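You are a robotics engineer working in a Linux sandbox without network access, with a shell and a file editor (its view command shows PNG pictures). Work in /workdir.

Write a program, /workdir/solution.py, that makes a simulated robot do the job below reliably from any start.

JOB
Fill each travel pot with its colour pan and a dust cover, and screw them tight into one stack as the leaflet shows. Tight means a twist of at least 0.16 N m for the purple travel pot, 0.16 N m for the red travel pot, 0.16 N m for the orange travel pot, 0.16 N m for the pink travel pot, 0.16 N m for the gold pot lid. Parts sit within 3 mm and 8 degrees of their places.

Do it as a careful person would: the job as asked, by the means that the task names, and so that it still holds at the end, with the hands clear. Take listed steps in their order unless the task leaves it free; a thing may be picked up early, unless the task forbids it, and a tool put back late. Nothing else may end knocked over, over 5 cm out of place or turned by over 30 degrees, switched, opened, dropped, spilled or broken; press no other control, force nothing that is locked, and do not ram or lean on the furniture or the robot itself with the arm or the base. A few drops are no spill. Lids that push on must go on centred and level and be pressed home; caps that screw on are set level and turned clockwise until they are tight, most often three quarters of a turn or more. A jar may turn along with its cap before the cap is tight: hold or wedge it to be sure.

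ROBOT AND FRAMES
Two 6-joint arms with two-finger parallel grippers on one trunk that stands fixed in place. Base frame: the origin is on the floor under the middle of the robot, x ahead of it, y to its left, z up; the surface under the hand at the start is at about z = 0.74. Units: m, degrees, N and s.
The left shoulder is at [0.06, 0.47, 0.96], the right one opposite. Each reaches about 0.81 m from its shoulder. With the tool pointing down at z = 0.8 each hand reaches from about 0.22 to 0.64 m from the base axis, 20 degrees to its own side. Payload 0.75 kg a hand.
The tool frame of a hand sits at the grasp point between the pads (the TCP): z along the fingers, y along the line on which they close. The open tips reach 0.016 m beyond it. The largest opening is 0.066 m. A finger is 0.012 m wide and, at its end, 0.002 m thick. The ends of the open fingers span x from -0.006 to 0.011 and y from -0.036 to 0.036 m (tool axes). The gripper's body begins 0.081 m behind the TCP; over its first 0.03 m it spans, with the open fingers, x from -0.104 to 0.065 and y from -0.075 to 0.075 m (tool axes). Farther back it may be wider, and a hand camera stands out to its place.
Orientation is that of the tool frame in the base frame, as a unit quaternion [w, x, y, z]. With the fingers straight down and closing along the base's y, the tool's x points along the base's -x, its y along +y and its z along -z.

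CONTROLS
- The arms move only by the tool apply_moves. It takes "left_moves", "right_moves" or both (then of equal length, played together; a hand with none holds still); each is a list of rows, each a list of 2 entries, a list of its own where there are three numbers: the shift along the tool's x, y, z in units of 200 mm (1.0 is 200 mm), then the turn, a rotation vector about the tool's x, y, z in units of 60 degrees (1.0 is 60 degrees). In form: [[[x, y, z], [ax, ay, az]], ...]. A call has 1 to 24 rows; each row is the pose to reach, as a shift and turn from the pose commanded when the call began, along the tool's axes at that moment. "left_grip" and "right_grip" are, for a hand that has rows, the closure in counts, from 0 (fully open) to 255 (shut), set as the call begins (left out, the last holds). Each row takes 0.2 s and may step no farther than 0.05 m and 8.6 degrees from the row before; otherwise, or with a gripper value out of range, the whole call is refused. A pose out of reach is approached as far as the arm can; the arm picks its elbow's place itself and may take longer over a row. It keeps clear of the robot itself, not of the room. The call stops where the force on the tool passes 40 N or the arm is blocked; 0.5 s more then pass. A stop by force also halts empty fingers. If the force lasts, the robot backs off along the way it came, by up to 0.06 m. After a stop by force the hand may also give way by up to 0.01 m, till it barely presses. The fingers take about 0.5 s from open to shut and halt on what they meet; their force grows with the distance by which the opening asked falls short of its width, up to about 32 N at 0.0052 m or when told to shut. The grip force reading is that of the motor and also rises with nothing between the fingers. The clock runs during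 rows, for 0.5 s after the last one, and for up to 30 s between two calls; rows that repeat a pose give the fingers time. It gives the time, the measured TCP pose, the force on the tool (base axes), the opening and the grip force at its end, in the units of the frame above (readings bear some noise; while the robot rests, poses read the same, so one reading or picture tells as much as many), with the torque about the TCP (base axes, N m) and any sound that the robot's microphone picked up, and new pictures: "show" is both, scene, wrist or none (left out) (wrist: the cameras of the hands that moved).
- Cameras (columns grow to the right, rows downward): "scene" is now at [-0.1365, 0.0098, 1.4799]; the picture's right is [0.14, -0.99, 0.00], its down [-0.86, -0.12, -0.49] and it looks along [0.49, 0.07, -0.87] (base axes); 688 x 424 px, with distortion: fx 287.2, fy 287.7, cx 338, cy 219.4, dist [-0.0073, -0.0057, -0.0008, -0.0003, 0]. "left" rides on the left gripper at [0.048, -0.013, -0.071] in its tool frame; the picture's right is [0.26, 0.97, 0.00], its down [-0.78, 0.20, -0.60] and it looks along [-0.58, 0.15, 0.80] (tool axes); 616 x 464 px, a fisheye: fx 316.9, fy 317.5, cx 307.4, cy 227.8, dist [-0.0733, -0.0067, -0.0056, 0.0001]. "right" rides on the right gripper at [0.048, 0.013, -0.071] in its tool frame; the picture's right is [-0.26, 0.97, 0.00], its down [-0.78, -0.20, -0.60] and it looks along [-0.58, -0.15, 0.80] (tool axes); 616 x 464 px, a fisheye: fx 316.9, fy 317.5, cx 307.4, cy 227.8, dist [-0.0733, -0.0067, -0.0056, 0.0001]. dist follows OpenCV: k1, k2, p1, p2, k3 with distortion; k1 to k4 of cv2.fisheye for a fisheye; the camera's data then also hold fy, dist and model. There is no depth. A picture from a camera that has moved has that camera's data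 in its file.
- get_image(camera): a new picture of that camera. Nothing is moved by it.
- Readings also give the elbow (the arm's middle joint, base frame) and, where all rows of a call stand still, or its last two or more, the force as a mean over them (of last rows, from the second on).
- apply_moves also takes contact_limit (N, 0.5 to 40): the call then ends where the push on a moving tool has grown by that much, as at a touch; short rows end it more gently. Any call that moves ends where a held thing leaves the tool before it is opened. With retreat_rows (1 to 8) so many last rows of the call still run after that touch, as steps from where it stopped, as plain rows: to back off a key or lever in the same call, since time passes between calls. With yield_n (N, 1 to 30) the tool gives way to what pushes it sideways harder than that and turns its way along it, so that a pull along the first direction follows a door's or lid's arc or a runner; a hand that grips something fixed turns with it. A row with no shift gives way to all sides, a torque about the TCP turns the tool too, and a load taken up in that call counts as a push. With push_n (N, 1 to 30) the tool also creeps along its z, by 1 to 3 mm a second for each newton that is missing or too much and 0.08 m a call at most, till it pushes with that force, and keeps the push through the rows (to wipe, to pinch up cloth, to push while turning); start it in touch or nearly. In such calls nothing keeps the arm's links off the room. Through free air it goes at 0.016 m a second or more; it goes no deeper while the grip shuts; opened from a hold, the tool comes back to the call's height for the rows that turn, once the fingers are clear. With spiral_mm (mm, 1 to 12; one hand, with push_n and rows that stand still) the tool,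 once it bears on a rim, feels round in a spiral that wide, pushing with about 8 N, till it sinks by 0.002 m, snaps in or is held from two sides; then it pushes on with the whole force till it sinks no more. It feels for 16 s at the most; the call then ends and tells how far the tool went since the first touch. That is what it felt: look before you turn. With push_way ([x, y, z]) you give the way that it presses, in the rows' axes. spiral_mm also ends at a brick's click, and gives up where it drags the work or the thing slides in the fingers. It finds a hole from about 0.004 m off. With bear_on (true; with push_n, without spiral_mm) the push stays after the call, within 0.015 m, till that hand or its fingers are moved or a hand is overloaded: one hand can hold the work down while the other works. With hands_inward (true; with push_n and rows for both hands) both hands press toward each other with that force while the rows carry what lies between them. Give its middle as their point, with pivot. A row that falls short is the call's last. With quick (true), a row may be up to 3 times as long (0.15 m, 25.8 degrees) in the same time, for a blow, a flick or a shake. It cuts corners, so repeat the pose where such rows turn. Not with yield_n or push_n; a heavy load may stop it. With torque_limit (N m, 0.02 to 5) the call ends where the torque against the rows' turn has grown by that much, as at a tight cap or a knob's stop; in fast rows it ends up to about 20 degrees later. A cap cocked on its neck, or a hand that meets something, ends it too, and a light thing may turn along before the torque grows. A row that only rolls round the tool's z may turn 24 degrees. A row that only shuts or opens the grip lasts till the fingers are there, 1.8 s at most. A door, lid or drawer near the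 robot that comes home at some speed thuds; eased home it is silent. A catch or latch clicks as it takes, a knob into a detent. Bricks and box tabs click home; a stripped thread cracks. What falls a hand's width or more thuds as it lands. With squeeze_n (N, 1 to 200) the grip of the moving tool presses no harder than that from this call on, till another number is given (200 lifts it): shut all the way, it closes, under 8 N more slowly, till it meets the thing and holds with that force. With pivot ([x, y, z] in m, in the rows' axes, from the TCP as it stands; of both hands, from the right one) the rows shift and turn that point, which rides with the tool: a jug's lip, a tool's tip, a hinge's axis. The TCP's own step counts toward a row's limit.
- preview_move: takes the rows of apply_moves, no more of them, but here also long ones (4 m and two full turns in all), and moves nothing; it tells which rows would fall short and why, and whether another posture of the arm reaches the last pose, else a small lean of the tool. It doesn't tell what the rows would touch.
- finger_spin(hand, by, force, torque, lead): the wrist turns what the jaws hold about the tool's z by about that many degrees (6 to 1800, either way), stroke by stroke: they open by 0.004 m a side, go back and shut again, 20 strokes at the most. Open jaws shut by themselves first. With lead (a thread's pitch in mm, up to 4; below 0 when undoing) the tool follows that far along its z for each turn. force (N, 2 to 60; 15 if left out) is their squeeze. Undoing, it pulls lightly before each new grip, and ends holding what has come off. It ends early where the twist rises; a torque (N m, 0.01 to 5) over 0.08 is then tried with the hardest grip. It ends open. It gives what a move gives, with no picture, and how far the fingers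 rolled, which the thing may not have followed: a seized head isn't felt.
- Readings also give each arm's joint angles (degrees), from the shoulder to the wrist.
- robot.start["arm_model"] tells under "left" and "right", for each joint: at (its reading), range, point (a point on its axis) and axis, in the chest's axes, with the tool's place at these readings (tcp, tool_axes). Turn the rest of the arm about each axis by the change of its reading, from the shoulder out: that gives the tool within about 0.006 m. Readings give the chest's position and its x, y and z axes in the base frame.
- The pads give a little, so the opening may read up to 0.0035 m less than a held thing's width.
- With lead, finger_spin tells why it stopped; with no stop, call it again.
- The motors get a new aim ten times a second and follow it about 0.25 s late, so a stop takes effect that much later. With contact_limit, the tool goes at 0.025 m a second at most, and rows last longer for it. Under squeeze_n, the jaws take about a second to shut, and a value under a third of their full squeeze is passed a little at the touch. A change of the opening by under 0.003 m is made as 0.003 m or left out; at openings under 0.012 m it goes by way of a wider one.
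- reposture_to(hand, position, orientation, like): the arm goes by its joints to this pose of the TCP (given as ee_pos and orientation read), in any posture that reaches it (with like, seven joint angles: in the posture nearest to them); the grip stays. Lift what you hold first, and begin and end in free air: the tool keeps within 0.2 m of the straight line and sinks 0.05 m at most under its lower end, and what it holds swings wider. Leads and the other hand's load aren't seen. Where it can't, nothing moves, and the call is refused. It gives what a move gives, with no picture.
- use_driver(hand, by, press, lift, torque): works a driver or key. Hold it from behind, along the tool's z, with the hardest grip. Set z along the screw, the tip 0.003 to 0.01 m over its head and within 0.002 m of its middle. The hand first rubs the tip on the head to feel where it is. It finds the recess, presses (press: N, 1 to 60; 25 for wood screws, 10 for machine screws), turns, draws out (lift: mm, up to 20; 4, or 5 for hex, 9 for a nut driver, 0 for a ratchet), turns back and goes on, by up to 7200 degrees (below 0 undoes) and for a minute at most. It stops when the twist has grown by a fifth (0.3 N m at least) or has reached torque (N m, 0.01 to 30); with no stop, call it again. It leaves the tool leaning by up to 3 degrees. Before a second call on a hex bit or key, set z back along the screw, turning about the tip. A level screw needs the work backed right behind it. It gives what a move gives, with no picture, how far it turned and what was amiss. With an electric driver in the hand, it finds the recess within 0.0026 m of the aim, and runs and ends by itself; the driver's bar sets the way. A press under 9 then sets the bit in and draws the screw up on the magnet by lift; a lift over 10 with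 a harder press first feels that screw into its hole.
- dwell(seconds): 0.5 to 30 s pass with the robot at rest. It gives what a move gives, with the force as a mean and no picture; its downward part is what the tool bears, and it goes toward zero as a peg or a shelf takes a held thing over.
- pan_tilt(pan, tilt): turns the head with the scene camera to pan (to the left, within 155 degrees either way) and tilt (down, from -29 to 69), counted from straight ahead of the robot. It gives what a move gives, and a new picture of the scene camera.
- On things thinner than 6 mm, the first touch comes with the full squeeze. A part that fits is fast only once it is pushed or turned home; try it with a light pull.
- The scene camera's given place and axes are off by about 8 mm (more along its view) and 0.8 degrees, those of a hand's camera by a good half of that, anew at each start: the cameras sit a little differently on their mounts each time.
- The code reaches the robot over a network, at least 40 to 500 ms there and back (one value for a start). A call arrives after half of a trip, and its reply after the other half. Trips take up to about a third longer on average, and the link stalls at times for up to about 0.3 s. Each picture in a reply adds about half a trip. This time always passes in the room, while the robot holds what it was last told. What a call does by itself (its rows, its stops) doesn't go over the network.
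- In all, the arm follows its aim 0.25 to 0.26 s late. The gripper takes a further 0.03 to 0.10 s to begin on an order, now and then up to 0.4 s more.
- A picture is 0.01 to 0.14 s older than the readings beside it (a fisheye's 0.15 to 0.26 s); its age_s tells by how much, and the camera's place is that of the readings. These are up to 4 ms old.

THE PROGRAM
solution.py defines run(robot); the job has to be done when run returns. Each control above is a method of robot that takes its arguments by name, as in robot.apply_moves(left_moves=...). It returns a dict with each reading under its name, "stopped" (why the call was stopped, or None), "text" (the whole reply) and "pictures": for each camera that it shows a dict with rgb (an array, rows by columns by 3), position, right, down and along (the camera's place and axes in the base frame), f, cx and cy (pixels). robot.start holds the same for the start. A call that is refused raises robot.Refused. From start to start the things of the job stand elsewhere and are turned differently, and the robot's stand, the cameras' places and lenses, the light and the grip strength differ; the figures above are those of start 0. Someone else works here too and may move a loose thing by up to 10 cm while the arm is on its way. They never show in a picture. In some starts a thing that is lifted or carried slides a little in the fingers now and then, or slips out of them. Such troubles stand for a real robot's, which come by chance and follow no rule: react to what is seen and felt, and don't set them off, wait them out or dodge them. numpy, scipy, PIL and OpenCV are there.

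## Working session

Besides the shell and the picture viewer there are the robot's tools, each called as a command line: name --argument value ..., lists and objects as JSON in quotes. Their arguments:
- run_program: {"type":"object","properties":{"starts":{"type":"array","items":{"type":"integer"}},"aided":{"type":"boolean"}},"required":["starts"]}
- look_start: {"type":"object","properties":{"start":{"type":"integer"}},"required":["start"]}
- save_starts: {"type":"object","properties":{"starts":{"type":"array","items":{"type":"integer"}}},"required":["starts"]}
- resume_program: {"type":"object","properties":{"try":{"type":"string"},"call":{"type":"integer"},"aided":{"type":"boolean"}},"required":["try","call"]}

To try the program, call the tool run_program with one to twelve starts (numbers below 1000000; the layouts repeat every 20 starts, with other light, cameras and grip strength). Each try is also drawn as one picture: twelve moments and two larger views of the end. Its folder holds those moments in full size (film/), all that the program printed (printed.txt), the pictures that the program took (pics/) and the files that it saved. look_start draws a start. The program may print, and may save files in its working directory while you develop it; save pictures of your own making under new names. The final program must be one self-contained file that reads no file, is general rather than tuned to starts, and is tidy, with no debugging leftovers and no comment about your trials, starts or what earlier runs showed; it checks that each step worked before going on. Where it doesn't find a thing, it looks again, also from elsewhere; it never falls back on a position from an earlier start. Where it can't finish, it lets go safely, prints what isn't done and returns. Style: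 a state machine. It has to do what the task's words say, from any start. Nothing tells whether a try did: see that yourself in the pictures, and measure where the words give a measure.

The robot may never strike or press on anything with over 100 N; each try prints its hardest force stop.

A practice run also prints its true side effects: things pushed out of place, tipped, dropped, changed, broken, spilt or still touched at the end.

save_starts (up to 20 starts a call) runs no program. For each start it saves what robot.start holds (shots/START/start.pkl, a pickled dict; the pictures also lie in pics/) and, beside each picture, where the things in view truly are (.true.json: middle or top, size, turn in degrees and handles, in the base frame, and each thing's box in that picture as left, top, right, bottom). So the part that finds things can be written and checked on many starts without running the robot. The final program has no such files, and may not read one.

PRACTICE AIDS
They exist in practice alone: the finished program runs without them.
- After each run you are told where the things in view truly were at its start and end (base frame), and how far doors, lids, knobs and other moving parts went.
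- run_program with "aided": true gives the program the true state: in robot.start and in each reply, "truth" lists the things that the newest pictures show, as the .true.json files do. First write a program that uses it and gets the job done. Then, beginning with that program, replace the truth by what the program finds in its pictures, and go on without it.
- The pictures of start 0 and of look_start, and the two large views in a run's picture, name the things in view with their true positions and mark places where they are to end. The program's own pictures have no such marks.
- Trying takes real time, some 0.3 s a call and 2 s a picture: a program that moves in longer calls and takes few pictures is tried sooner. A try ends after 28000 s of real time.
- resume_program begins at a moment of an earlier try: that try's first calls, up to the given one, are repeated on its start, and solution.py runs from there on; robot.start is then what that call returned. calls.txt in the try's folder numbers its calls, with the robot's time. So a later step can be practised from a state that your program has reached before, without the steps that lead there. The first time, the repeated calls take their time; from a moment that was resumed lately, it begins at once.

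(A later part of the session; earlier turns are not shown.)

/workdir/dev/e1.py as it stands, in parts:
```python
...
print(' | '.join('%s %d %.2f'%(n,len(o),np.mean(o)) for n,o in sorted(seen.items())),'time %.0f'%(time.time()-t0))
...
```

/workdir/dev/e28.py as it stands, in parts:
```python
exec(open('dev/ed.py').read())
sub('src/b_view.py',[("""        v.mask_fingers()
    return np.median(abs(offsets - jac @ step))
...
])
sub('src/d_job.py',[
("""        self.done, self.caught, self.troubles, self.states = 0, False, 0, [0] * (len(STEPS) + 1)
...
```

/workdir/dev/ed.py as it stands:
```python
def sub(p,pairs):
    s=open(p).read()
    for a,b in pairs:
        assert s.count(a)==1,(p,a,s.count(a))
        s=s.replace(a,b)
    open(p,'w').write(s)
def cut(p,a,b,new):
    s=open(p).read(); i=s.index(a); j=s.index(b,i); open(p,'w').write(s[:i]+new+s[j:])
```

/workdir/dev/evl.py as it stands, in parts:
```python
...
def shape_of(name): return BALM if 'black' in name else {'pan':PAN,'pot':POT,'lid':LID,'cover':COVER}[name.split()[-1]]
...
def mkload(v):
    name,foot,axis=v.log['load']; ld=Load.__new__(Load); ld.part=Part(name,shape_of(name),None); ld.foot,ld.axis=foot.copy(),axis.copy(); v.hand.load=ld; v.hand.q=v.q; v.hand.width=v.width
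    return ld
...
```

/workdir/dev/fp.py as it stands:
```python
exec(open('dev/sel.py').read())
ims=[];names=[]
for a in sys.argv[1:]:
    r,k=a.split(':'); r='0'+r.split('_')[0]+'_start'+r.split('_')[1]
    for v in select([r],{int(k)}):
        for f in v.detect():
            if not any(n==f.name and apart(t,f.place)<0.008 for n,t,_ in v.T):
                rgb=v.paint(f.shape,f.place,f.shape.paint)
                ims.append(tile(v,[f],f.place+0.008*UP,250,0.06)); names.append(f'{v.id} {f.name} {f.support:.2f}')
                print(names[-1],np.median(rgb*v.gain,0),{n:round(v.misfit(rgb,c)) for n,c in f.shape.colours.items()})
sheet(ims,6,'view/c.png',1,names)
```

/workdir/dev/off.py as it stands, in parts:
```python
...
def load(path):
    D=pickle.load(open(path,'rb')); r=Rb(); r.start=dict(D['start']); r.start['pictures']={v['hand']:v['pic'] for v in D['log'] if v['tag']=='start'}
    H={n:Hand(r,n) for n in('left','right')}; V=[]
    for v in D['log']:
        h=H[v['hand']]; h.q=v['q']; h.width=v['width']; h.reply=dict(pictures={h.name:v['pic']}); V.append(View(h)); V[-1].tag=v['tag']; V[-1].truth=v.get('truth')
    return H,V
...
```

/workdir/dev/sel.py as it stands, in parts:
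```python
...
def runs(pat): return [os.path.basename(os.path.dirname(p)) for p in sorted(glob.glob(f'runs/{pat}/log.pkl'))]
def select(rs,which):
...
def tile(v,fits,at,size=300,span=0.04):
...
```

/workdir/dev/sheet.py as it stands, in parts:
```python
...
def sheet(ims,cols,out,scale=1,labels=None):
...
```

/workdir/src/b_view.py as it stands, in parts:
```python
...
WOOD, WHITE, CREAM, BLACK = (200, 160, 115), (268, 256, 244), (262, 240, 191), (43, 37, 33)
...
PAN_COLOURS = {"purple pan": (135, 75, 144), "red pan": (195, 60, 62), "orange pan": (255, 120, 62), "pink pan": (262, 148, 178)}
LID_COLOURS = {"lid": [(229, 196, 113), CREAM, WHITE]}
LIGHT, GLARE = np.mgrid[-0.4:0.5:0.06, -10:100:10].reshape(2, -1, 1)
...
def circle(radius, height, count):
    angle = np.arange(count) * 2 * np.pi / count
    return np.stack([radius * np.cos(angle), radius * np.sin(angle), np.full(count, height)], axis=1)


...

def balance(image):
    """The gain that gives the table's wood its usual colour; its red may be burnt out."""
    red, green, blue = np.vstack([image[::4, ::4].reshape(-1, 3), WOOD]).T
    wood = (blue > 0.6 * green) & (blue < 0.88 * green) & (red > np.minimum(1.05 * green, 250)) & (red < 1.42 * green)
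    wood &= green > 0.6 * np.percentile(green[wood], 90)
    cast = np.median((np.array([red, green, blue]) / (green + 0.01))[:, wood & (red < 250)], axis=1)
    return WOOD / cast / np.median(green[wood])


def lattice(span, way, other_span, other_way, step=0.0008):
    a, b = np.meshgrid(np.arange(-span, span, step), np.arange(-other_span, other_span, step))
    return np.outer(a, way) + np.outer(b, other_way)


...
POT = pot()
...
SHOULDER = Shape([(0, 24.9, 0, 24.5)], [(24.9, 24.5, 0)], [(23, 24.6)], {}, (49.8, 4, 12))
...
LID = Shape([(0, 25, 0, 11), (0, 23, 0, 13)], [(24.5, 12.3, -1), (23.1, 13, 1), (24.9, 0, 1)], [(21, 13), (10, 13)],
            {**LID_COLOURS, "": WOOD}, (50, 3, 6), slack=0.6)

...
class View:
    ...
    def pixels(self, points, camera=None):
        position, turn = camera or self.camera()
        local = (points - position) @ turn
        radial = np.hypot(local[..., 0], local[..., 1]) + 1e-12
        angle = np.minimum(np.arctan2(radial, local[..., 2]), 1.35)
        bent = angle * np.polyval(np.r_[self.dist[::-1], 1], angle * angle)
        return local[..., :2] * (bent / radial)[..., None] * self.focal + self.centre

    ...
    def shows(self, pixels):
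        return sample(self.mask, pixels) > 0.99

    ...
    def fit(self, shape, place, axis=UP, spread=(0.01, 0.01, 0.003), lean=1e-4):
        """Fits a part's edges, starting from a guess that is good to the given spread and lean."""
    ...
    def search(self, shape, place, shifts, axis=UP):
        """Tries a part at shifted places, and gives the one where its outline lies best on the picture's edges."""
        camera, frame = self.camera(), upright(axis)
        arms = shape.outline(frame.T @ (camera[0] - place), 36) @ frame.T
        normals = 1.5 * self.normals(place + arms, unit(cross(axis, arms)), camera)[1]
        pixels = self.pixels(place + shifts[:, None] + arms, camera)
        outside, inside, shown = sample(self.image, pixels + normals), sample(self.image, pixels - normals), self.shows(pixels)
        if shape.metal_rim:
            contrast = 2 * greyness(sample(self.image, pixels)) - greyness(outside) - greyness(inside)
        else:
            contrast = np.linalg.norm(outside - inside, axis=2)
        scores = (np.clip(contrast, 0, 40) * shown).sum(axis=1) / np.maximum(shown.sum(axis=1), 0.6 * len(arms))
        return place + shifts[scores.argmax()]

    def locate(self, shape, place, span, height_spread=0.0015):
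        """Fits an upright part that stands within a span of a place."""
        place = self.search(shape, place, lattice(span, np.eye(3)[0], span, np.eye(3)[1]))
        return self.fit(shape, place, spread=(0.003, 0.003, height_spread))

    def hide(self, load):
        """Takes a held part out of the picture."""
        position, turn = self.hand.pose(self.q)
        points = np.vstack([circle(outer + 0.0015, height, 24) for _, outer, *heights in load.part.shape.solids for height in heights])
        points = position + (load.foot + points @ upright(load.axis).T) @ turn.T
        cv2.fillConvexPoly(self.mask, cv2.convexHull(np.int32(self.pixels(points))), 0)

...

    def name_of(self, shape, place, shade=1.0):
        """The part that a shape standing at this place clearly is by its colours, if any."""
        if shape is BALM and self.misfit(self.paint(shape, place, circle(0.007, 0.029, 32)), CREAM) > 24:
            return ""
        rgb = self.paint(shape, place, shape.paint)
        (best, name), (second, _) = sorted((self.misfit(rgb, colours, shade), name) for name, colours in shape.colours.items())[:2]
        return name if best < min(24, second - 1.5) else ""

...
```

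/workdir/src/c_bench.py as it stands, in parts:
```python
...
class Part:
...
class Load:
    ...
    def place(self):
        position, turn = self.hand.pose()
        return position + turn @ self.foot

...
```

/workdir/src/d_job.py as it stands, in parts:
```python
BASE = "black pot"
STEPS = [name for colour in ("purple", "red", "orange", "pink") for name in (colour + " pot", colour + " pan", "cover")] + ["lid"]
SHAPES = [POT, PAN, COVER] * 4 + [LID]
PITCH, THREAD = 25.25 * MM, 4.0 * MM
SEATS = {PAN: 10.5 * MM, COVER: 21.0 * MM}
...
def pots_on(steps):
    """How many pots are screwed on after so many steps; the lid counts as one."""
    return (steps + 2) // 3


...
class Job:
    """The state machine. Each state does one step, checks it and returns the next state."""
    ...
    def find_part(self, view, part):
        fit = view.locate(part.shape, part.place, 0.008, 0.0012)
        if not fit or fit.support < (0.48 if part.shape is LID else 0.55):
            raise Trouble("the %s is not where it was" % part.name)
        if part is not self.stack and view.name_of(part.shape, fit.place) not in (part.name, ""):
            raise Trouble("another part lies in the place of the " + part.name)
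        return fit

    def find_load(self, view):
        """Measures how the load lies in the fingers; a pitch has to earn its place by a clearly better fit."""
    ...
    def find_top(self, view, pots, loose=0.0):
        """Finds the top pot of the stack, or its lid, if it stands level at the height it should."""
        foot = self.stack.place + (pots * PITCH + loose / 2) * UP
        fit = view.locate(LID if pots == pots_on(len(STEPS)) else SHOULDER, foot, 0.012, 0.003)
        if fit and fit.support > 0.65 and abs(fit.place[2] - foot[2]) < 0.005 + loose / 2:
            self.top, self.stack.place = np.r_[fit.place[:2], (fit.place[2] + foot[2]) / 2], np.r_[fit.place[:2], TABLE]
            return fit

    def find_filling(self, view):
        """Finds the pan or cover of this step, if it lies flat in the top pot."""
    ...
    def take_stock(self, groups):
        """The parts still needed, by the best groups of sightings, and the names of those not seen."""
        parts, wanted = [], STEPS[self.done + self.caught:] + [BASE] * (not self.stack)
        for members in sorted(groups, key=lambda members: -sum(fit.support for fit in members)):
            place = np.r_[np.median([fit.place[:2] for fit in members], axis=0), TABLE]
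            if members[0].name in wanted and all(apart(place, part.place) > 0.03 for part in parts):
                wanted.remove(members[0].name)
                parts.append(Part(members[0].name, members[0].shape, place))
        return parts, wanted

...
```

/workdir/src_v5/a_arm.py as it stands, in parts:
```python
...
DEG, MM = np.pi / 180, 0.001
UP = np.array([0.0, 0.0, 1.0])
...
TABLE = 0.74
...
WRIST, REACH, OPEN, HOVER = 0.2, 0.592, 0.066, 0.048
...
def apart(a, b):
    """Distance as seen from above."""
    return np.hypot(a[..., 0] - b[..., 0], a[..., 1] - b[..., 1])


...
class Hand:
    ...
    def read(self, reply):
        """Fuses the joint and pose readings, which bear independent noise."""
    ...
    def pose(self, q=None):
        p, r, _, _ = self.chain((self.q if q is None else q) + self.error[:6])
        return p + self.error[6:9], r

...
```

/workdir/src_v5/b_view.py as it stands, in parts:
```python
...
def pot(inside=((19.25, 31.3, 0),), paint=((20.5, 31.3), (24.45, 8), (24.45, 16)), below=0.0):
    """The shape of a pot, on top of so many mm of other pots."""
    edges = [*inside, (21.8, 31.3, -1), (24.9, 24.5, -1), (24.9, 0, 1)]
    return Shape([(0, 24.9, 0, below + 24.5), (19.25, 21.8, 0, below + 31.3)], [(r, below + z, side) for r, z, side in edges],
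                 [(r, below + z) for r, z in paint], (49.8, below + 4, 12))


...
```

```bash
cd /workdir && python3 - <<'EOF'
exec(open('dev/ed.py').read())
cut('src/b_view.py',"def balance(","def lattice",'''def balance(image):
    """The gain that gives the table's wood its usual colour. Paper is paler, the floor darker, and its red may be burnt out."""
    rgb = np.vstack([image[::4, ::4].reshape(-1, 3) + 0.01, WOOD])
    (red, green, _), cast = rgb.T, rgb / rgb[:, 1:2]
    wood = (abs(cast[:, 2] - 0.74) < 0.14) & (red > np.minimum(1.05 * green, 250)) & (red < 1.42 * green)
    wood &= cast[:, 2] < np.percentile(cast[wood, 2], 15) + 0.08
    wood &= green > 0.6 * np.percentile(green[wood], 90)
    return WOOD / np.median(cast[wood & (red < 250)], axis=0) / np.median(green[wood])


''')
sub('src/b_view.py',[('''LID_COLOURS = {"lid": [(229, 196, 113), CREAM, WHITE]}''','''LID_COLOURS = {"lid": [(220, 188, 107), (300, 290, 235), (310, 310, 315)], "": [(205, 160, 108), (235, 220, 205)]}'''),
('{**LID_COLOURS, "": WOOD}','LID_COLOURS')])
EOF
(LEVEL=210 OUT=view/b.png python3 dev/e1.py '023*,024*' '' > /tmp/hi.txt 2>&1 &) ; python3 dev/e1.py '023*,024*' 'lid' > /tmp/new.txt 2>&1; sleep 25; cat /tmp/new.txt /tmp/hi.txt
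```

```text
black pot 61 1.00 | cover 382 1.00 | lid 138 0.89 | orange pan 69 0.77 | orange pot 86 0.97 | pink pan 96 1.00 | pink pot 83 1.00 | purple pan 67 1.00 | purple pot 51 0.98 | red pan 83 0.99 | red pot 65 0.97 time 156
5
('23_10:128', 'cover', array([ 0.7, -0.6,  0.7]), np.float64(0.61), [])
('24_16:250', 'cover', array([ 0.7, -0.5,  0.7]), np.float64(0.65), [])
('24_3:8', 'purple pot', array([ 0.4, -0.2,  0.7]), np.float64(0.6), ['purple pot'])
('24_3:21', 'lid', array([ 0.5, -0.1,  0.7]), np.float64(0.68), ['black pot'])
('24_3:196', 'cover', array([0.7, 0.6, 0.7]), np.float64(0.7), [])
```

View /workdir/view/a.png

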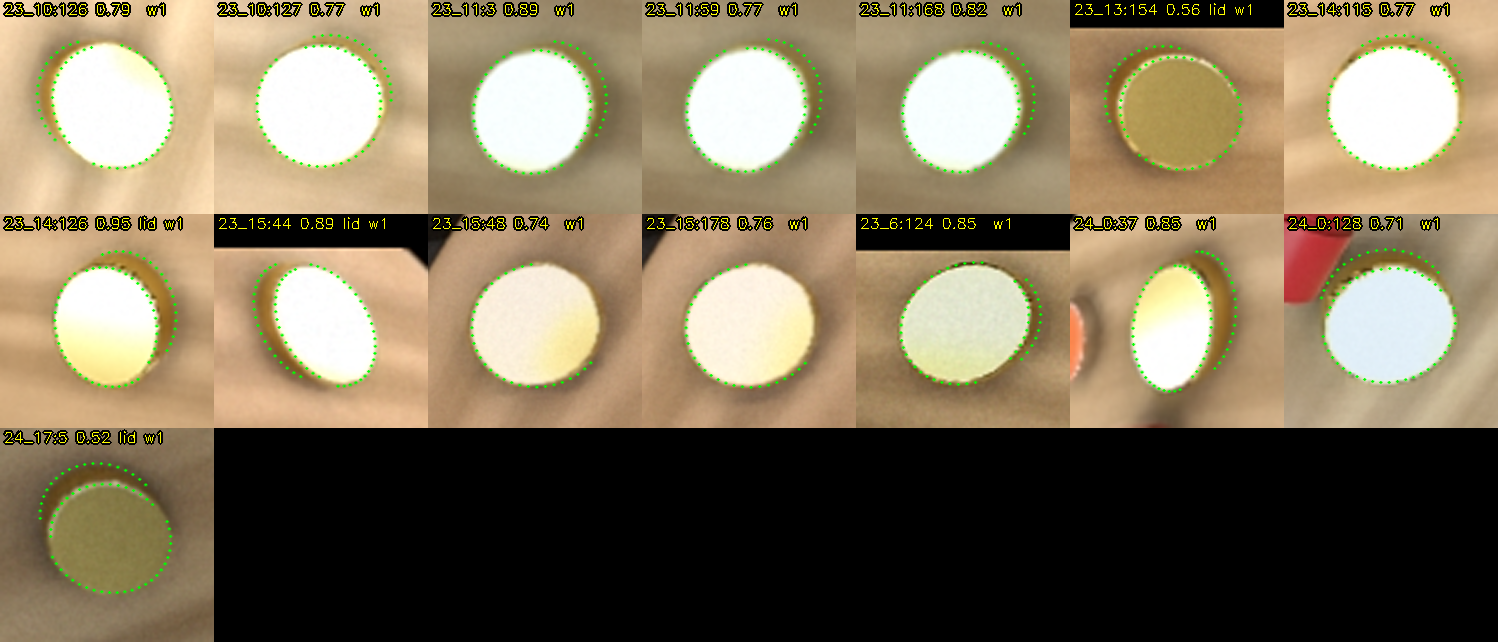

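```bash
sleep 10; cat /tmp/hi.txt
```

```text
black pot 61 1.00 | cover 382 0.95 | lid 138 0.49 | orange pan 69 0.93 | orange pot 86 0.97 | pink pan 96 0.94 | pink pot 83 1.00 | purple pan 67 1.00 | purple pot 51 0.96 | red pan 83 0.96 | red pot 65 0.97 time 182
27
('23_10:128', 'cover', array([ 0.7, -0.6,  0.7]), np.float64(0.64), [])
('23_12:9', 'cover', array([ 0.7, -0.4,  0.7]), np.float64(0.64), [])
('23_13:164', 'cover', array([ 0.7, -0.6,  0.7]), np.float64(0.64), [])
('23_15:44', 'pink pan', array([ 0.4, -0.2,  0.7]), np.float64(0.66), ['cover'])
('23_15:183', 'orange pan', array([ 0.6, -0.5,  0.7]), np.float64(0.61), [])
('24_0:43', 'pink pot', array([ 0.5, -0.1,  0.7]), np.float64(0.7), ['black pot', 'purple pan', 'cover', 'purple pot'])
('24_0:46', 'pink pot', array([0.5, 0.1, 0.7]), np.float64(0.6), [])
('24_0:135', 'orange pot', array([ 0.3, -0.1,  0.7]), np.float64(0.62), ['orange pan'])
('24_0:136', 'pink pot', array([0.5, 0.1, 0.7]), np.float64(0.6), [])
('24_1:8', 'black pot', array([ 0.5, -0.5,  0.7]), np.float64(0.61), [])
('24_1:10', 'pink pan', array([0.3, 0.1, 0.7]), np.float64(1.0), ['red pan'])
('24_16:250', 'cover', array([ 0.7, -0.5,  0.7]), np.float64(0.7), [])
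('24_18:10', 'cover', array([0.7, 0.1, 0.7]), np.float64(0.65), [])
('24_18:32', 'pink pot', array([0.3, 0.1, 0.7]), np.float64(0.68), ['black pot', 'purple pan', 'cover', 'purple pot'])
```

```bash
cd /workdir && python3 - <<'EOF'
exec(open('dev/ed.py').read())
sub('src/b_view.py',[('''(310, 310, 315)], "": [(205, 160, 108), (235, 220, 205)]}''','''(310, 310, 315)], "": (205, 160, 108)}''')])
s=open('dev/e1.py').read()
s=s.replace("print(len(fp)); [print(f) for f in fp[:14]]","print(len(fp),' '.join(f'{f[0]}' for f in fp))")
open('dev/e1.py','w').write(s)
EOF
(LEVEL=210 OUT=view/b.png python3 dev/e1.py '023*,024*' '' > /tmp/hi.txt 2>&1; ) & (python3 dev/e1.py '023*,024*' 'lid' > /tmp/new.txt 2>&1;  LEVEL=80 OUT=view/d.png python3 dev/e1.py '023*,024*' '' > /tmp/lo.txt 2>&1) ; wait; cat /tmp/new.txt /tmp/hi.txt /tmp/lo.txt; LEVEL=210 python3 dev/fp.py $(tail -1 /tmp/hi.txt | cut -d' ' -f2- | tr ' ' '\n' | uniq) > /dev/null
```

```text
black pot 61 1.00 | cover 382 1.00 | lid 138 0.99 | orange pan 69 0.77 | orange pot 86 0.97 | pink pan 96 1.00 | pink pot 83 1.00 | purple pan 67 1.00 | purple pot 51 0.98 | red pan 83 0.99 | red pot 65 0.97 time 155
7 23_10:128 23_15:47 24_16:250 24_18:34 24_3:8 24_3:21 24_3:196
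black pot 61 1.00 | cover 382 0.95 | lid 138 0.96 | orange pan 69 0.93 | orange pot 86 0.97 | pink pan 96 0.94 | pink pot 83 1.00 | purple pan 67 1.00 | purple pot 51 0.96 | red pan 83 0.96 | red pot 65 0.97 time 181
28 23_10:128 23_12:9 23_13:164 23_15:44 23_15:183 24_0:43 24_0:46 24_0:135 24_0:136 24_1:8 24_1:10 24_16:247 24_16:250 24_18:10 24_18:32 24_18:37 24_18:228 24_18:232 24_19:6 24_2:22 24_3:2 24_3:11 24_3:192 24_4:6 24_4:19 24_5:5 24_9:2 24_9:17
black pot 61 0.98 | cover 382 1.00 | lid 138 0.90 | orange pan 69 0.81 | orange pot 86 0.98 | pink pan 96 0.91 | pink pot 83 1.00 | purple pan 67 1.00 | purple pot 51 0.98 | red pan 83 0.96 | red pot 65 0.97 time 138
6 23_10:128 23_15:10 24_18:228 24_3:2 24_3:196 24_3:198
```

View /workdir/view/c.png

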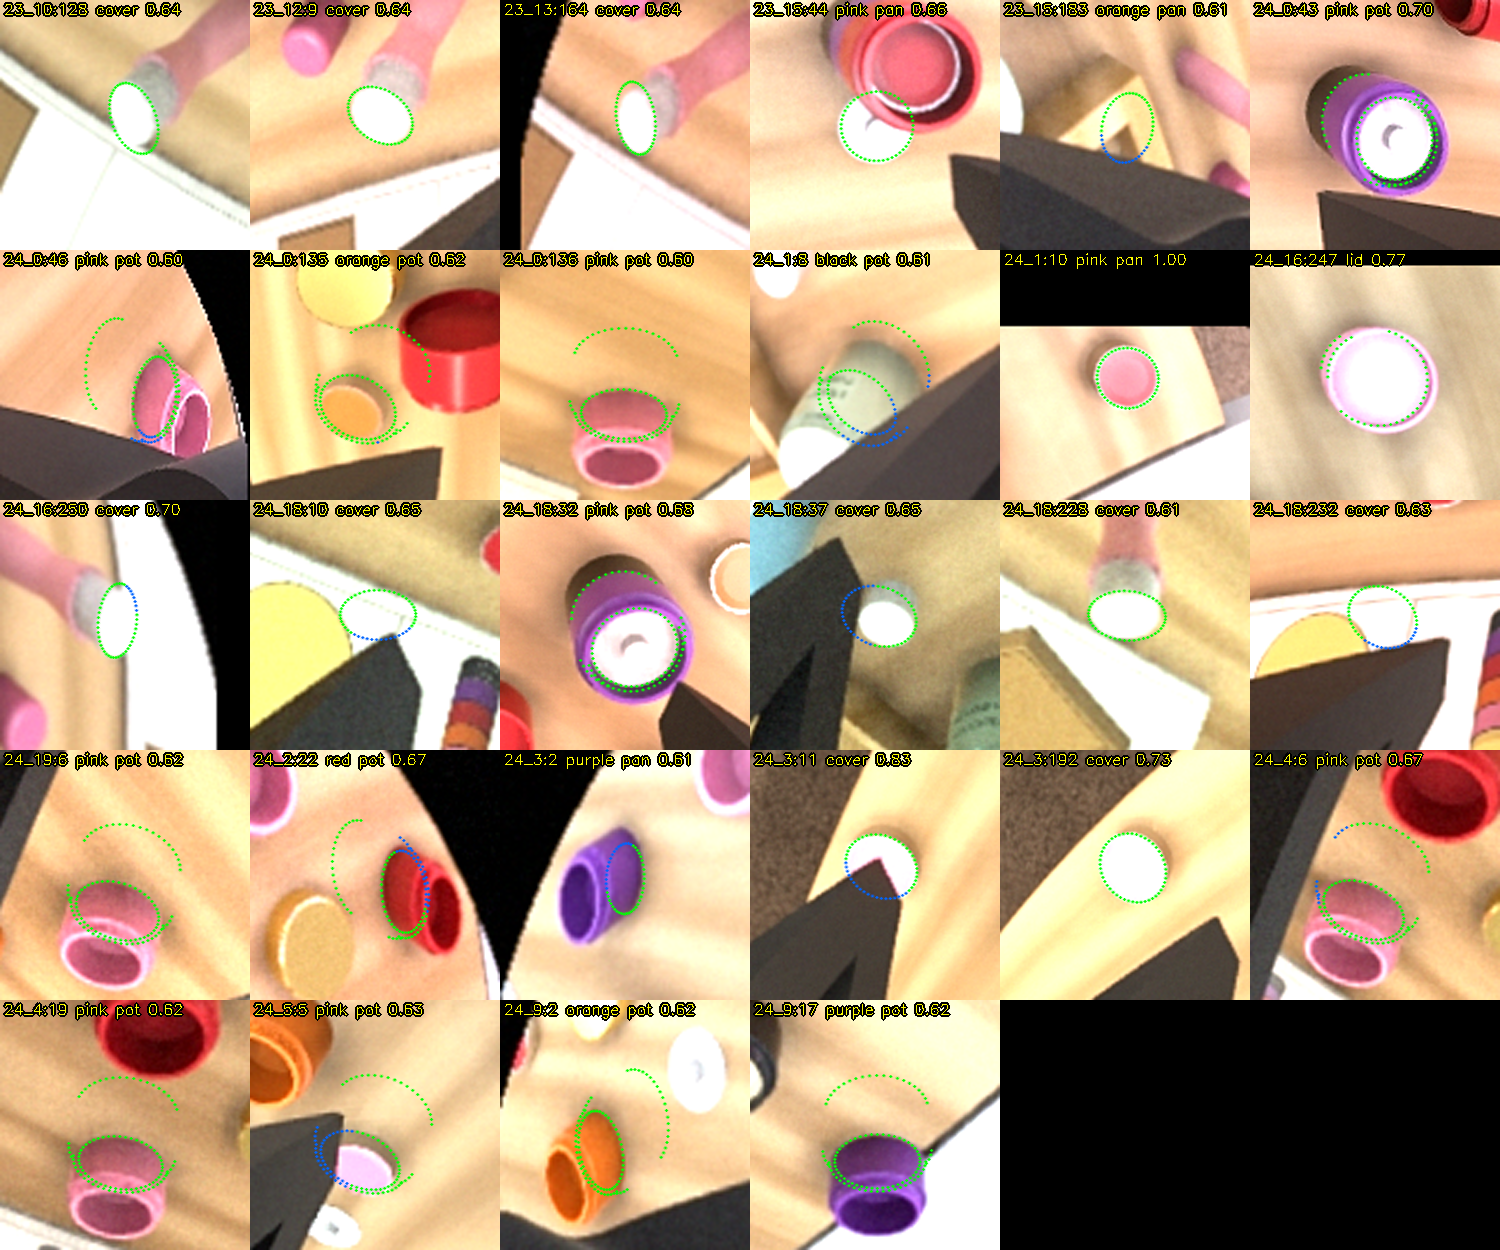

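```bash
cd /workdir && python3 - <<'EOF'
exec(open('dev/ed.py').read())
sub('src/b_view.py',[("def name_of(self, shape, place, shade=1.0):","def name_of(self, shape, place, shade=1.0, margin=1.5):"),("second - 1.5)","second - margin)")])
sub('src/d_job.py',[('view.name_of(part.shape, fit.place) not in','view.name_of(part.shape, fit.place, margin=8) not in'),
('-sum(fit.support for fit in members)','-sum(fit.support - 0.5 for fit in members)')])
EOF
cat > dev/t4.py <<'EOF'
exec(open('dev/evl.py').read().split("import os\nRUNS")[0])
exec(open('dev/sel.py').read().split("\n",2)[2])
from collections import Counter
C=Counter(); bad=[]; ims=[];names=[]
def note(kind,ok,v,at,f=None):
    C[kind,bool(ok)]+=1
    if not ok: bad.append(v.id+kind); ims.append(tile(v,[f],at,214,0.045)); names.append(f'{v.id} {kind} {f and round(f.support,2)}')
for r in [r for p in sys.argv[1].split(',') for r in runs(p) if r!='028_start202']:
    D=pickle.load(open(f'runs/{r}/log.pkl','rb'))['log']; tags=[(v['tag'],v['done']) for v in D]+[('',99)]; del D
    for v in select([r],lambda k,v:v['tag'] in('inspect','pick','fill','set_on')):
        L=v.log; j=Job.__new__(Job); j.done=L['done']; v.hand.error=L['error'].copy(); nxt=tags[v.k+1]
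        if L['stack'] is not None: j.stack=Part(BASE,POT,L['stack'].copy())
        if v.tag=='inspect':
            if nxt[1]==L['done']: continue
            sh,pots=SHAPES[j.done],pots_on(j.done+1); at=j.stack.place+(pots*PITCH+0.02)*UP
            f=j.find_top(v,pots); note('top',f,v,at,f or v.locate(LID if sh is LID else SHOULDER,at-0.02*UP,0.012,0.003))
            if f and sh in SEATS: f=j.find_filling(v); note(STEPS[j.done][-3:],f,v,at,f or v.locate(sh,j.top+SEATS[sh]*UP,0.002,0.003))
        elif v.tag=='pick':
            if nxt[0] not in('put','fill','set_on'): continue
            p,R=v.hand.pose(v.q); aim=p+R[:,2]*0.008-HOVER*UP
            n,pl=min(L['parts'],key=lambda x:apart(x[1],aim)); sh=shape_of(n)
            try: f=j.find_part(v,Part(n,sh,pl)) if setattr(j,'stack',None) is None else 0
            except Trouble as t: f=None; n+=str(t)[:3]
            note('pick',f,v,pl,f or v.locate(sh,pl,0.008,0.0012))
        else:
            if nxt[0] not in('inspect',) or not L['load']: continue
            ld=mkload(v); ld.hand=v.hand; f=j.find_load(v); note('load',f,v,ld.place())
            v.hide(ld); pots=pots_on(j.done); at=j.stack.place+(pots*PITCH+0.02)*UP
            f=j.find_top(v,pots); note('top2',f,v,at,f or v.locate(SHOULDER,at-0.02*UP,0.012,0.003))
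print({k:(C[k,True],C[k,False]) for k in sorted({k for k,_ in C})}); print(bad[:40])
if ims: sheet(ims[:42],7,os.environ.get('OUT','view/a.png'),1,names[:42])
EOF
(LEVEL=210 OUT=view/b.png python3 dev/t4.py '024*,028*' > /tmp/hi.txt 2>&1; ) & (python3 dev/t4.py '024*,028*' > /tmp/new.txt 2>&1) ; wait; cat /tmp/new.txt /tmp/hi.txt
```

```text
{'load': (242, 0), 'pan': (81, 0), 'pick': (423, 1), 'top': (261, 0), 'top2': (242, 0), 'ver': (80, 0)}
['24_16:200pick']
{'load': (242, 0), 'pan': (81, 0), 'pick': (424, 0), 'top': (261, 0), 'top2': (239, 3), 'ver': (80, 0)}
['24_17:44top2', '28_203:53top2', '28_203:56top2']
```

View /workdir/view/b.png

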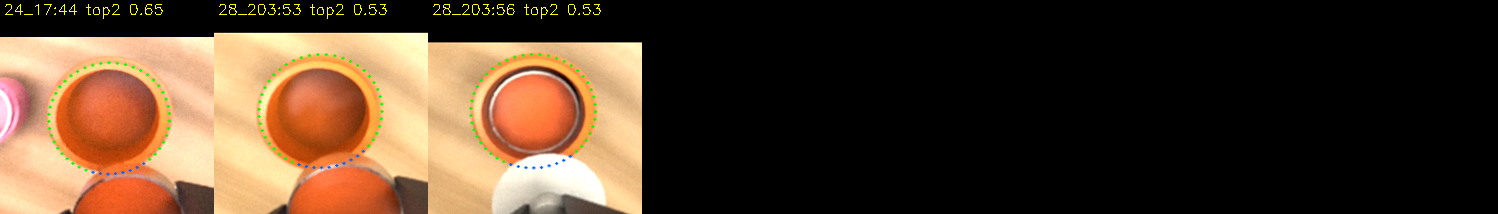

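View /workdir/view/a.png

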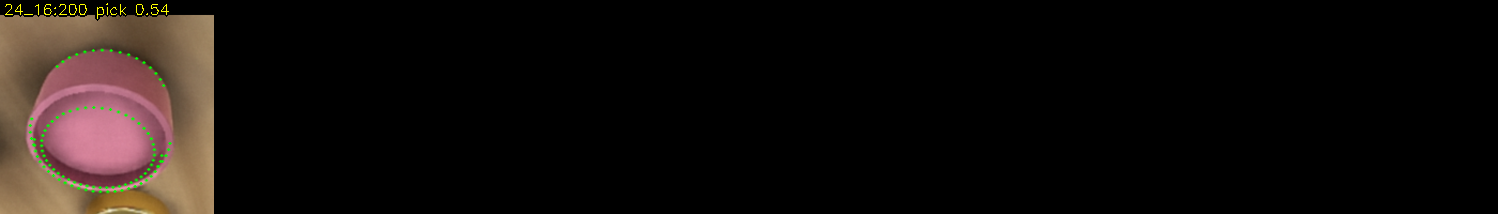

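```bash
cd /workdir && LEVEL=80 OUT=view/d.png python3 dev/t4.py '024*,028*'
```

```text
{'load': (242, 0), 'pan': (81, 0), 'pick': (423, 1), 'top': (261, 0), 'top2': (237, 5), 'ver': (80, 0)}
['24_1:50top2', '24_16:200pick', '24_19:46top2', '28_201:34top2', '28_201:70top2', '28_217:59top2']
```

View /workdir/view/d.png

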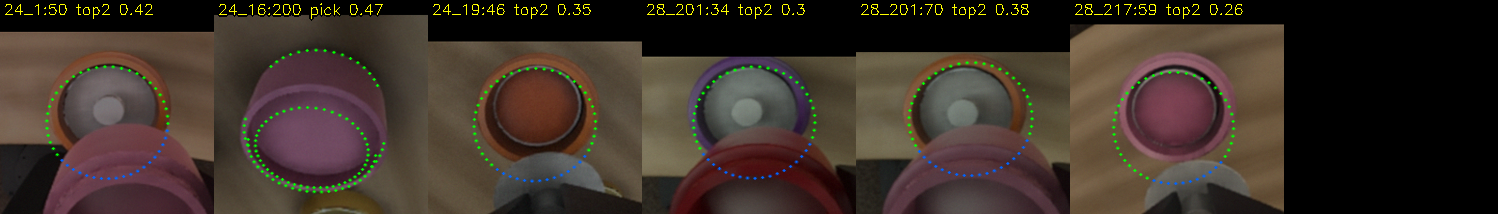

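```bash
cd /workdir && cat > /tmp/t.py <<'EOF'
exec(open('dev/evl.py').read().split("import os\nRUNS")[0])
exec(open('dev/sel.py').read().split("\n",2)[2])
from collections import defaultdict
S=defaultdict(list)
for r in [r for p in sys.argv[1].split(',') for r in runs(p) if r!='028_start202']:
    D=pickle.load(open(f'runs/{r}/log.pkl','rb'))['log']; tags=[(v['tag'],v['done']) for v in D]+[('',99)]; del D
    for v in select([r],lambda k,v:v['tag'] in('fill','set_on')):
        L=v.log; v.hand.error=L['error'].copy(); nxt=tags[v.k+1]
        if nxt[0] not in('inspect',) or not L['load']: continue
        j=Job.__new__(Job); ld=mkload(v); ld.hand=v.hand; j.find_load(v); v.hide(ld); pots=pots_on(L['done'])
        f=v.locate(SHOULDER,L['stack']+pots*PITCH*UP,0.012,0.003); S[pots].append(f.support)
for p in sorted(S): print(p,len(S[p]),np.percentile(S[p],[0,2,10,50]).round(2).tolist())
EOF
python3 /tmp/t.py '023*,024*,028*'
```

```text
0 29 [0.86, 0.87, 0.93, 0.98]
1 85 [0.73, 0.75, 0.8, 0.9]
2 80 [0.7, 0.76, 0.81, 0.95]
3 82 [0.73, 0.75, 0.79, 0.9]
4 63 [0.67, 0.76, 0.83, 0.91]
```

```bash
cd /workdir && python3 - <<'EOF'
exec(open('dev/ed.py').read())
sub('src/b_view.py',[("np.clip(contrast, 0, 40)","np.clip(contrast * self.gain[1], 0, CAP[0])")])
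open('src/b_view.py','a').write("\nCAP=[40]\n")
EOF
cat > /tmp/t.py <<'EOF'
exec(open('dev/evl.py').read().split("import os\nRUNS")[0])
exec(open('dev/sel.py').read().split("\n",2)[2])
from collections import defaultdict
S=defaultdict(list)
for r in [r for p in sys.argv[1].split(',') for r in runs(p) if r!='028_start202']:
    D=pickle.load(open(f'runs/{r}/log.pkl','rb'))['log']; tags=[(v['tag'],v['done']) for v in D]+[('',99)]; del D
    for v in select([r],lambda k,v:v['tag'] in('fill','set_on','pick')):
        L=v.log; v.hand.error=L['error'].copy(); nxt=tags[v.k+1]
        if v.tag=='pick':
            if nxt[0] not in('put','fill','set_on'): continue
            p,R=v.hand.pose(v.q); aim=p+R[:,2]*0.008-HOVER*UP
            n,pl=min(L['parts'],key=lambda x:apart(x[1],aim)); sh=shape_of(n)
            for CAP[0] in (46,32,22): S[n.split()[-1],CAP[0]].append(v.locate(sh,pl,0.008,0.0012).support)
            continue
        if nxt[0] not in('inspect',) or not L['load']: continue
        j=Job.__new__(Job); ld=mkload(v); ld.hand=v.hand; CAP[0]=46; j.find_load(v); v.hide(ld); pots=pots_on(L['done'])
        for CAP[0] in (46,32,22): S['top',CAP[0]].append(v.locate(SHOULDER,L['stack']+pots*PITCH*UP,0.012,0.003).support)
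for p in sorted(S): print(p,len(S[p]),np.sort(S[p])[:6].round(2).tolist())
EOF
(LEVEL=80 python3 /tmp/t.py '024*,028*' > /tmp/lo.txt; ) & (python3 /tmp/t.py '024*,028*' > /tmp/new.txt; LEVEL=210 python3 /tmp/t.py '024*,028*' > /tmp/hi.txt); wait; paste /tmp/new.txt <(cut -d'[' -f2 /tmp/lo.txt) <(cut -d'[' -f2 /tmp/hi.txt)
```

```text
('cover', 22) 112 [1.0, 1.0, 1.0, 1.0, 1.0, 1.0]	1.0, 1.0, 1.0, 1.0, 1.0, 1.0]	1.0, 1.0, 1.0, 1.0, 1.0, 1.0]
('cover', 32) 112 [1.0, 1.0, 1.0, 1.0, 1.0, 1.0]	1.0, 1.0, 1.0, 1.0, 1.0, 1.0]	1.0, 1.0, 1.0, 1.0, 1.0, 1.0]
('cover', 46) 112 [1.0, 1.0, 1.0, 1.0, 1.0, 1.0]	1.0, 1.0, 1.0, 1.0, 1.0, 1.0]	1.0, 1.0, 1.0, 1.0, 1.0, 1.0]
('lid', 22) 31 [0.61, 0.62, 0.62, 0.69, 0.71, 0.72]	0.48, 0.62, 0.69, 0.7, 0.72, 0.73]	0.66, 0.67, 0.69, 0.72, 0.72, 0.75]
('lid', 32) 31 [0.61, 0.62, 0.69, 0.7, 0.7, 0.72]	0.48, 0.62, 0.67, 0.68, 0.69, 0.7]	0.67, 0.68, 0.69, 0.72, 0.73, 0.75]
('lid', 46) 31 [0.63, 0.66, 0.7, 0.7, 0.72, 0.75]	0.6, 0.67, 0.68, 0.68, 0.69, 0.7]	0.65, 0.67, 0.72, 0.72, 0.73, 0.75]
('pan', 22) 102 [1.0, 1.0, 1.0, 1.0, 1.0, 1.0]	0.91, 0.98, 0.98, 1.0, 1.0, 1.0]	0.93, 0.97, 0.98, 0.98, 1.0, 1.0]
('pan', 32) 102 [1.0, 1.0, 1.0, 1.0, 1.0, 1.0]	0.91, 0.98, 0.98, 1.0, 1.0, 1.0]	0.93, 0.97, 0.98, 0.98, 1.0, 1.0]
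('pan', 46) 102 [1.0, 1.0, 1.0, 1.0, 1.0, 1.0]	0.91, 0.98, 0.98, 1.0, 1.0, 1.0]	0.93, 0.97, 0.98, 0.98, 1.0, 1.0]
('pot', 22) 179 [0.51, 0.84, 0.85, 0.86, 0.87, 0.87]	0.48, 0.83, 0.83, 0.83, 0.84, 0.84]	0.57, 0.77, 0.79, 0.79, 0.82, 0.82]
('pot', 32) 179 [0.51, 0.84, 0.84, 0.85, 0.86, 0.87]	0.48, 0.83, 0.84, 0.84, 0.84, 0.84]	0.57, 0.77, 0.79, 0.79, 0.82, 0.82]
('pot', 46) 179 [0.54, 0.84, 0.84, 0.85, 0.86, 0.87]	0.49, 0.83, 0.84, 0.84, 0.84, 0.84]	0.59, 0.77, 0.79, 0.79, 0.82, 0.82]
('top', 22) 242 [0.59, 0.61, 0.67, 0.7, 0.73, 0.74]	0.56, 0.59, 0.72, 0.73, 0.73, 0.74]	0.53, 0.53, 0.65, 0.65, 0.65, 0.71]
('top', 32) 242 [0.61, 0.67, 0.7, 0.73, 0.74, 0.74]	0.56, 0.7, 0.71, 0.72, 0.72, 0.73]	0.36, 0.53, 0.53, 0.65, 0.65, 0.71]
('top', 46) 242 [0.67, 0.69, 0.7, 0.73, 0.74, 0.74]	0.7, 0.71, 0.72, 0.72, 0.73, 0.73]	0.36, 0.39, 0.46, 0.53, 0.65, 0.65]
```

```bash
cd /workdir && python3 - <<'EOF'
exec(open('dev/ed.py').read())
sub('src/b_view.py',[("np.clip(contrast * self.gain[1], 0, CAP[0])","np.clip(contrast, 0, min(40, 46 / self.gain[1]))"),("\nCAP=[40]\n","")])
EOF
cat > /tmp/t.py <<'EOF'
exec(open('dev/evl.py').read().split("import os\nRUNS")[0])
exec(open('dev/sel.py').read().split("\n",2)[2])
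O=[];N=[]
for r in [r for p in sys.argv[1].split(',') for r in runs(p) if r!='028_start202']:
    D=pickle.load(open(f'runs/{r}/log.pkl','rb'))['log']; tags=[(v['tag'],v['done']) for v in D]+[('',99)]; del D
    for v in select([r],lambda k,v:v['tag'] in('fill','set_on','try_thread')):
        L=v.log; v.hand.error=L['error'].copy(); nxt=tags[v.k+1]
        if not L['load']: continue
        j=Job.__new__(Job); ld=mkload(v); ld.hand=v.hand
        if v.tag!='try_thread': j.find_load(v)
        v.hide(ld); pots=pots_on(L['done']); at=L['stack']+pots*PITCH*UP
        f=v.locate(SHOULDER,at,0.012,0.003)
        if v.tag=='try_thread': N.append((nxt[0],f and round(float(f.support),2),f and round(1000*float(f.place[2]-at[2]),1))); continue
        if nxt[0]=='inspect' and f.support<0.76: O.append((f.support,f'{v.id} {f.support:.2f} dz{1000*(f.place[2]-at[2]):.1f}',tile(v,[f],at+0.022*UP,370,0.032)))
        if nxt[0]=='inspect':
            for dp in (-1,1):
                if 0<=pots+dp<5:
                    g=v.locate(SHOULDER,at+dp*PITCH*UP,0.012,0.003)
                    if g and abs(g.place[2]-at[2]-dp*PITCH)<0.005 and g.support>0.5: print('wrong level',v.id,dp,round(g.support,2),end='; ')
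O.sort(key=lambda o:o[0]); sheet([o[2] for o in O[:8]],4,'view/a.png',1,[o[1] for o in O[:8]]); print(); print(sorted(N,key=lambda n:(n[0],n[1] or 0)))
EOF
python3 /tmp/t.py '024*,026*,027*,028*' | cut -c1-2500
```

```text
wrong level 24_0:22 -1 1.0; wrong level 24_0:25 -1 1.0; wrong level 24_1:20 -1 1.0; wrong level 24_1:23 -1 0.94; wrong level 24_1:26 -1 1.0; wrong level 24_1:29 -1 1.0; wrong level 24_1:32 -1 0.95; wrong level 24_1:37 -1 0.97; wrong level 24_1:40 -1 1.0; wrong level 24_1:45 -1 1.0; wrong level 24_1:50 -1 1.0; wrong level 24_1:53 -1 1.0; wrong level 24_1:58 -1 0.98; wrong level 24_1:61 -1 1.0; wrong level 24_16:24 -1 1.0; wrong level 24_16:27 -1 1.0; wrong level 24_16:30 -1 0.94; wrong level 24_16:33 -1 0.98; wrong level 24_16:36 -1 1.0; wrong level 24_16:53 -1 0.97; wrong level 24_16:58 -1 1.0; wrong level 24_16:63 -1 1.0; wrong level 24_17:20 -1 1.0; wrong level 24_17:23 -1 0.89; wrong level 24_17:28 -1 0.88; wrong level 24_17:31 -1 1.0; wrong level 24_17:34 -1 1.0; wrong level 24_17:41 -1 0.91; wrong level 24_17:44 -1 1.0; wrong level 24_17:47 -1 1.0; wrong level 24_17:50 -1 0.94; wrong level 24_17:53 -1 1.0; wrong level 24_17:58 -1 1.0; wrong level 24_17:63 -1 1.0; wrong level 24_18:20 -1 1.0; wrong level 24_18:23 -1 1.0; wrong level 24_19:21 -1 1.0; wrong level 24_19:24 -1 1.0; wrong level 24_19:29 -1 0.97; wrong level 24_19:32 -1 1.0; wrong level 24_19:35 -1 1.0; wrong level 24_19:40 -1 0.88; wrong level 24_19:43 -1 1.0; wrong level 24_19:46 -1 0.93; wrong level 24_19:51 -1 1.0; wrong level 24_19:56 -1 1.0; wrong level 24_19:61 -1 1.0; wrong level 24_19:66 -1 1.0; wrong level 24_2:33 -1 1.0; wrong level 24_2:36 -1 1.0; wrong level 24_2:39 -1 1.0; wrong level 24_2:42 -1 1.0; wrong level 24_2:47 -1 1.0; wrong level 24_2:52 -1 1.0; wrong level 24_2:57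 -1 1.0; wrong level 24_2:62 -1 1.0; wrong level 24_2:65 -1 1.0; wrong level 24_2:70 -1 1.0; wrong level 24_2:75 -1 1.0; wrong level 24_2:78 -1 1.0; wrong level 24_4:33 -1 1.0; wrong level 24_4:36 -1 1.0; wrong level 24_4:41 -1 1.0; wrong level 24_4:44 -1 1.0; wrong level 24_4:47 -1 0.92; wrong level 24_4:52 -1 0.89; wrong level 24_4:57 -1 1.0; wrong level 24_4:60 -1 0.93; wrong level 24_4:65 -1 0.97; wrong level 24_4:68 -1 1.0; wrong level 24_4:71 -1 1.0; wrong level 24_4:76 -1 1.0; wrong level 24_5:22 -1 1.0; wrong level 24_5:25 -1 1.0; wrong level 24_5:30 -1 1.0; wrong level 24_5:33 -1 1.0; wrong level 24_5:36 -1 1.0; wrong level 24_5:39 -1 0.78; wrong level 24_5:42 -1 1.0; wrong level 24_5:45 -1 1.0; wrong level 24_5:48 -1 1.0; wrong level 24_5:51 -1 1.0; wrong level 24_5:56 -1 1.0; wrong level 24_5:96 -1 0.97; wrong level 24_7:22 -1 1.0; wrong level 24_7:25 -1 0.94; wrong level 24_7:30 -1 0.92; wrong le
[('inspect', 0.09, 0.3), ('inspect', 0.1, -0.3), ('inspect', 0.13, 2.2), ('inspect', 0.13, 0.8), ('inspect', 0.15, 1.9), ('inspect', 0.16, 0.2), ('inspect', 0.21, -2.1), ('inspect', 0.22, 1.9), ('inspect', 0.24, 0.7), ('inspect', 0.28, -2.3), ('set_on', 0.87, -1.5), ('set_on', 0.89, -1.4), ('set_on', 0.9, 0.1), ('set_on', 0.9, -0.6), ('set_on', 0.93, -0.2), ('set_on', 0.93, -0.5), ('set_on', 0.95, -1.4), ('set_on', 0.98, 0.6), ('set_on', 0.98, -0.3), ('set_on', 1.0, 0.7), ('set_on', 1.0, -0.0), ('set_on', 1.0, -0.8)]
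```

View /workdir/view/a.png

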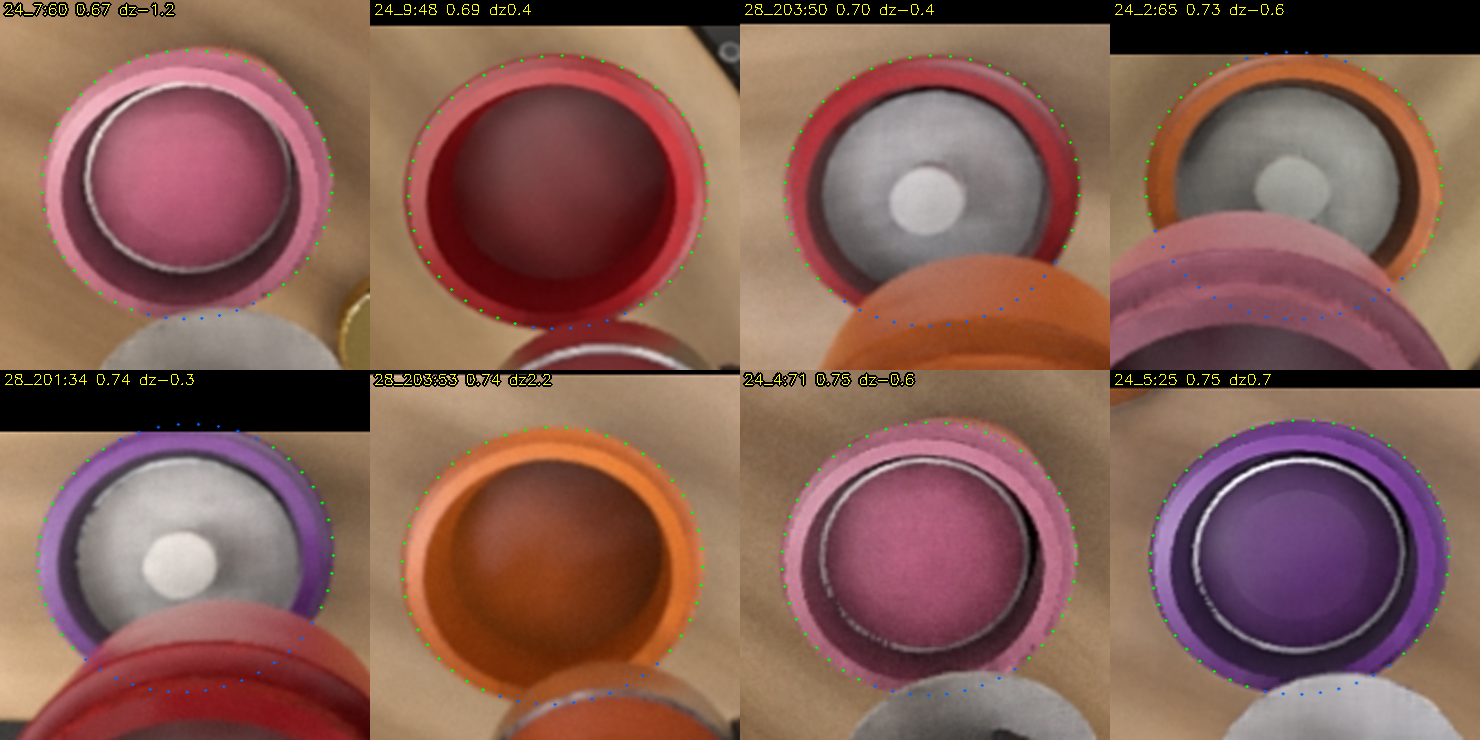

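```bash
cd /workdir && python3 /tmp/t.py '024*,028*' | tr ';' '\n' | grep -c ' 1 [01]\.' ; python3 - <<'EOF'
exec(open('dev/ed.py').read())
sub('src/d_job.py',[("fit.support > 0.65 and abs(fit.place[2] - foot[2])","fit.support > 0.5 and abs(fit.place[2] - foot[2])")])
EOF
cat > /tmp/t2.py <<'EOF'
exec(open('dev/sel.py').read())
# bench maps and stack naming
from collections import Counter
C=Counter()
for r in runs('024*')+runs('023*'):
    D=pickle.load(open(f'runs/{r}/log.pkl','rb'))['log']; ks=[k for k,v in enumerate(D) if v['tag']=='search'][:40]; del D
    for v in select([r],set(ks)):
        L=v.log
        if L['stack'] is None: continue
        T=sorted([(t[2],n,t) for n,t,tilt in v.T if 'pot' in n and apart(t,L['stack'])<0.01 and tilt<3],key=lambda x:x[0])
        if not T or T[-1][0]<TABLE+0.01: continue
        pots=round((T[-1][0]-TABLE)/PITCH); sh=pot(below=pots*PITCH/MM); pl=np.r_[T[-1][2][:2],TABLE]
        if v.shows(v.pixels(T[-1][2]+circle(0.025,0.03,16))).mean()<0.8: continue
        f=v.locate(sh,pl,0.003,0.003)
        if f and f.support>0.6: n=v.name_of(sh,f.place); C[T[-1][1],'ok' if n==T[-1][1] else n]+=1
print(C)
EOF
python3 /tmp/t2.py; ./mk.sh dev/hook.py
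```

```text
0
Counter({('pink pot', 'ok'): 42, ('purple pot', 'ok'): 15, ('orange pot', 'ok'): 9, ('red pot', 'ok'): 6, ('red pot', 'pink pot'): 3, ('pink pot', ''): 3, ('orange pot', ''): 1})
1491 solution.py
```

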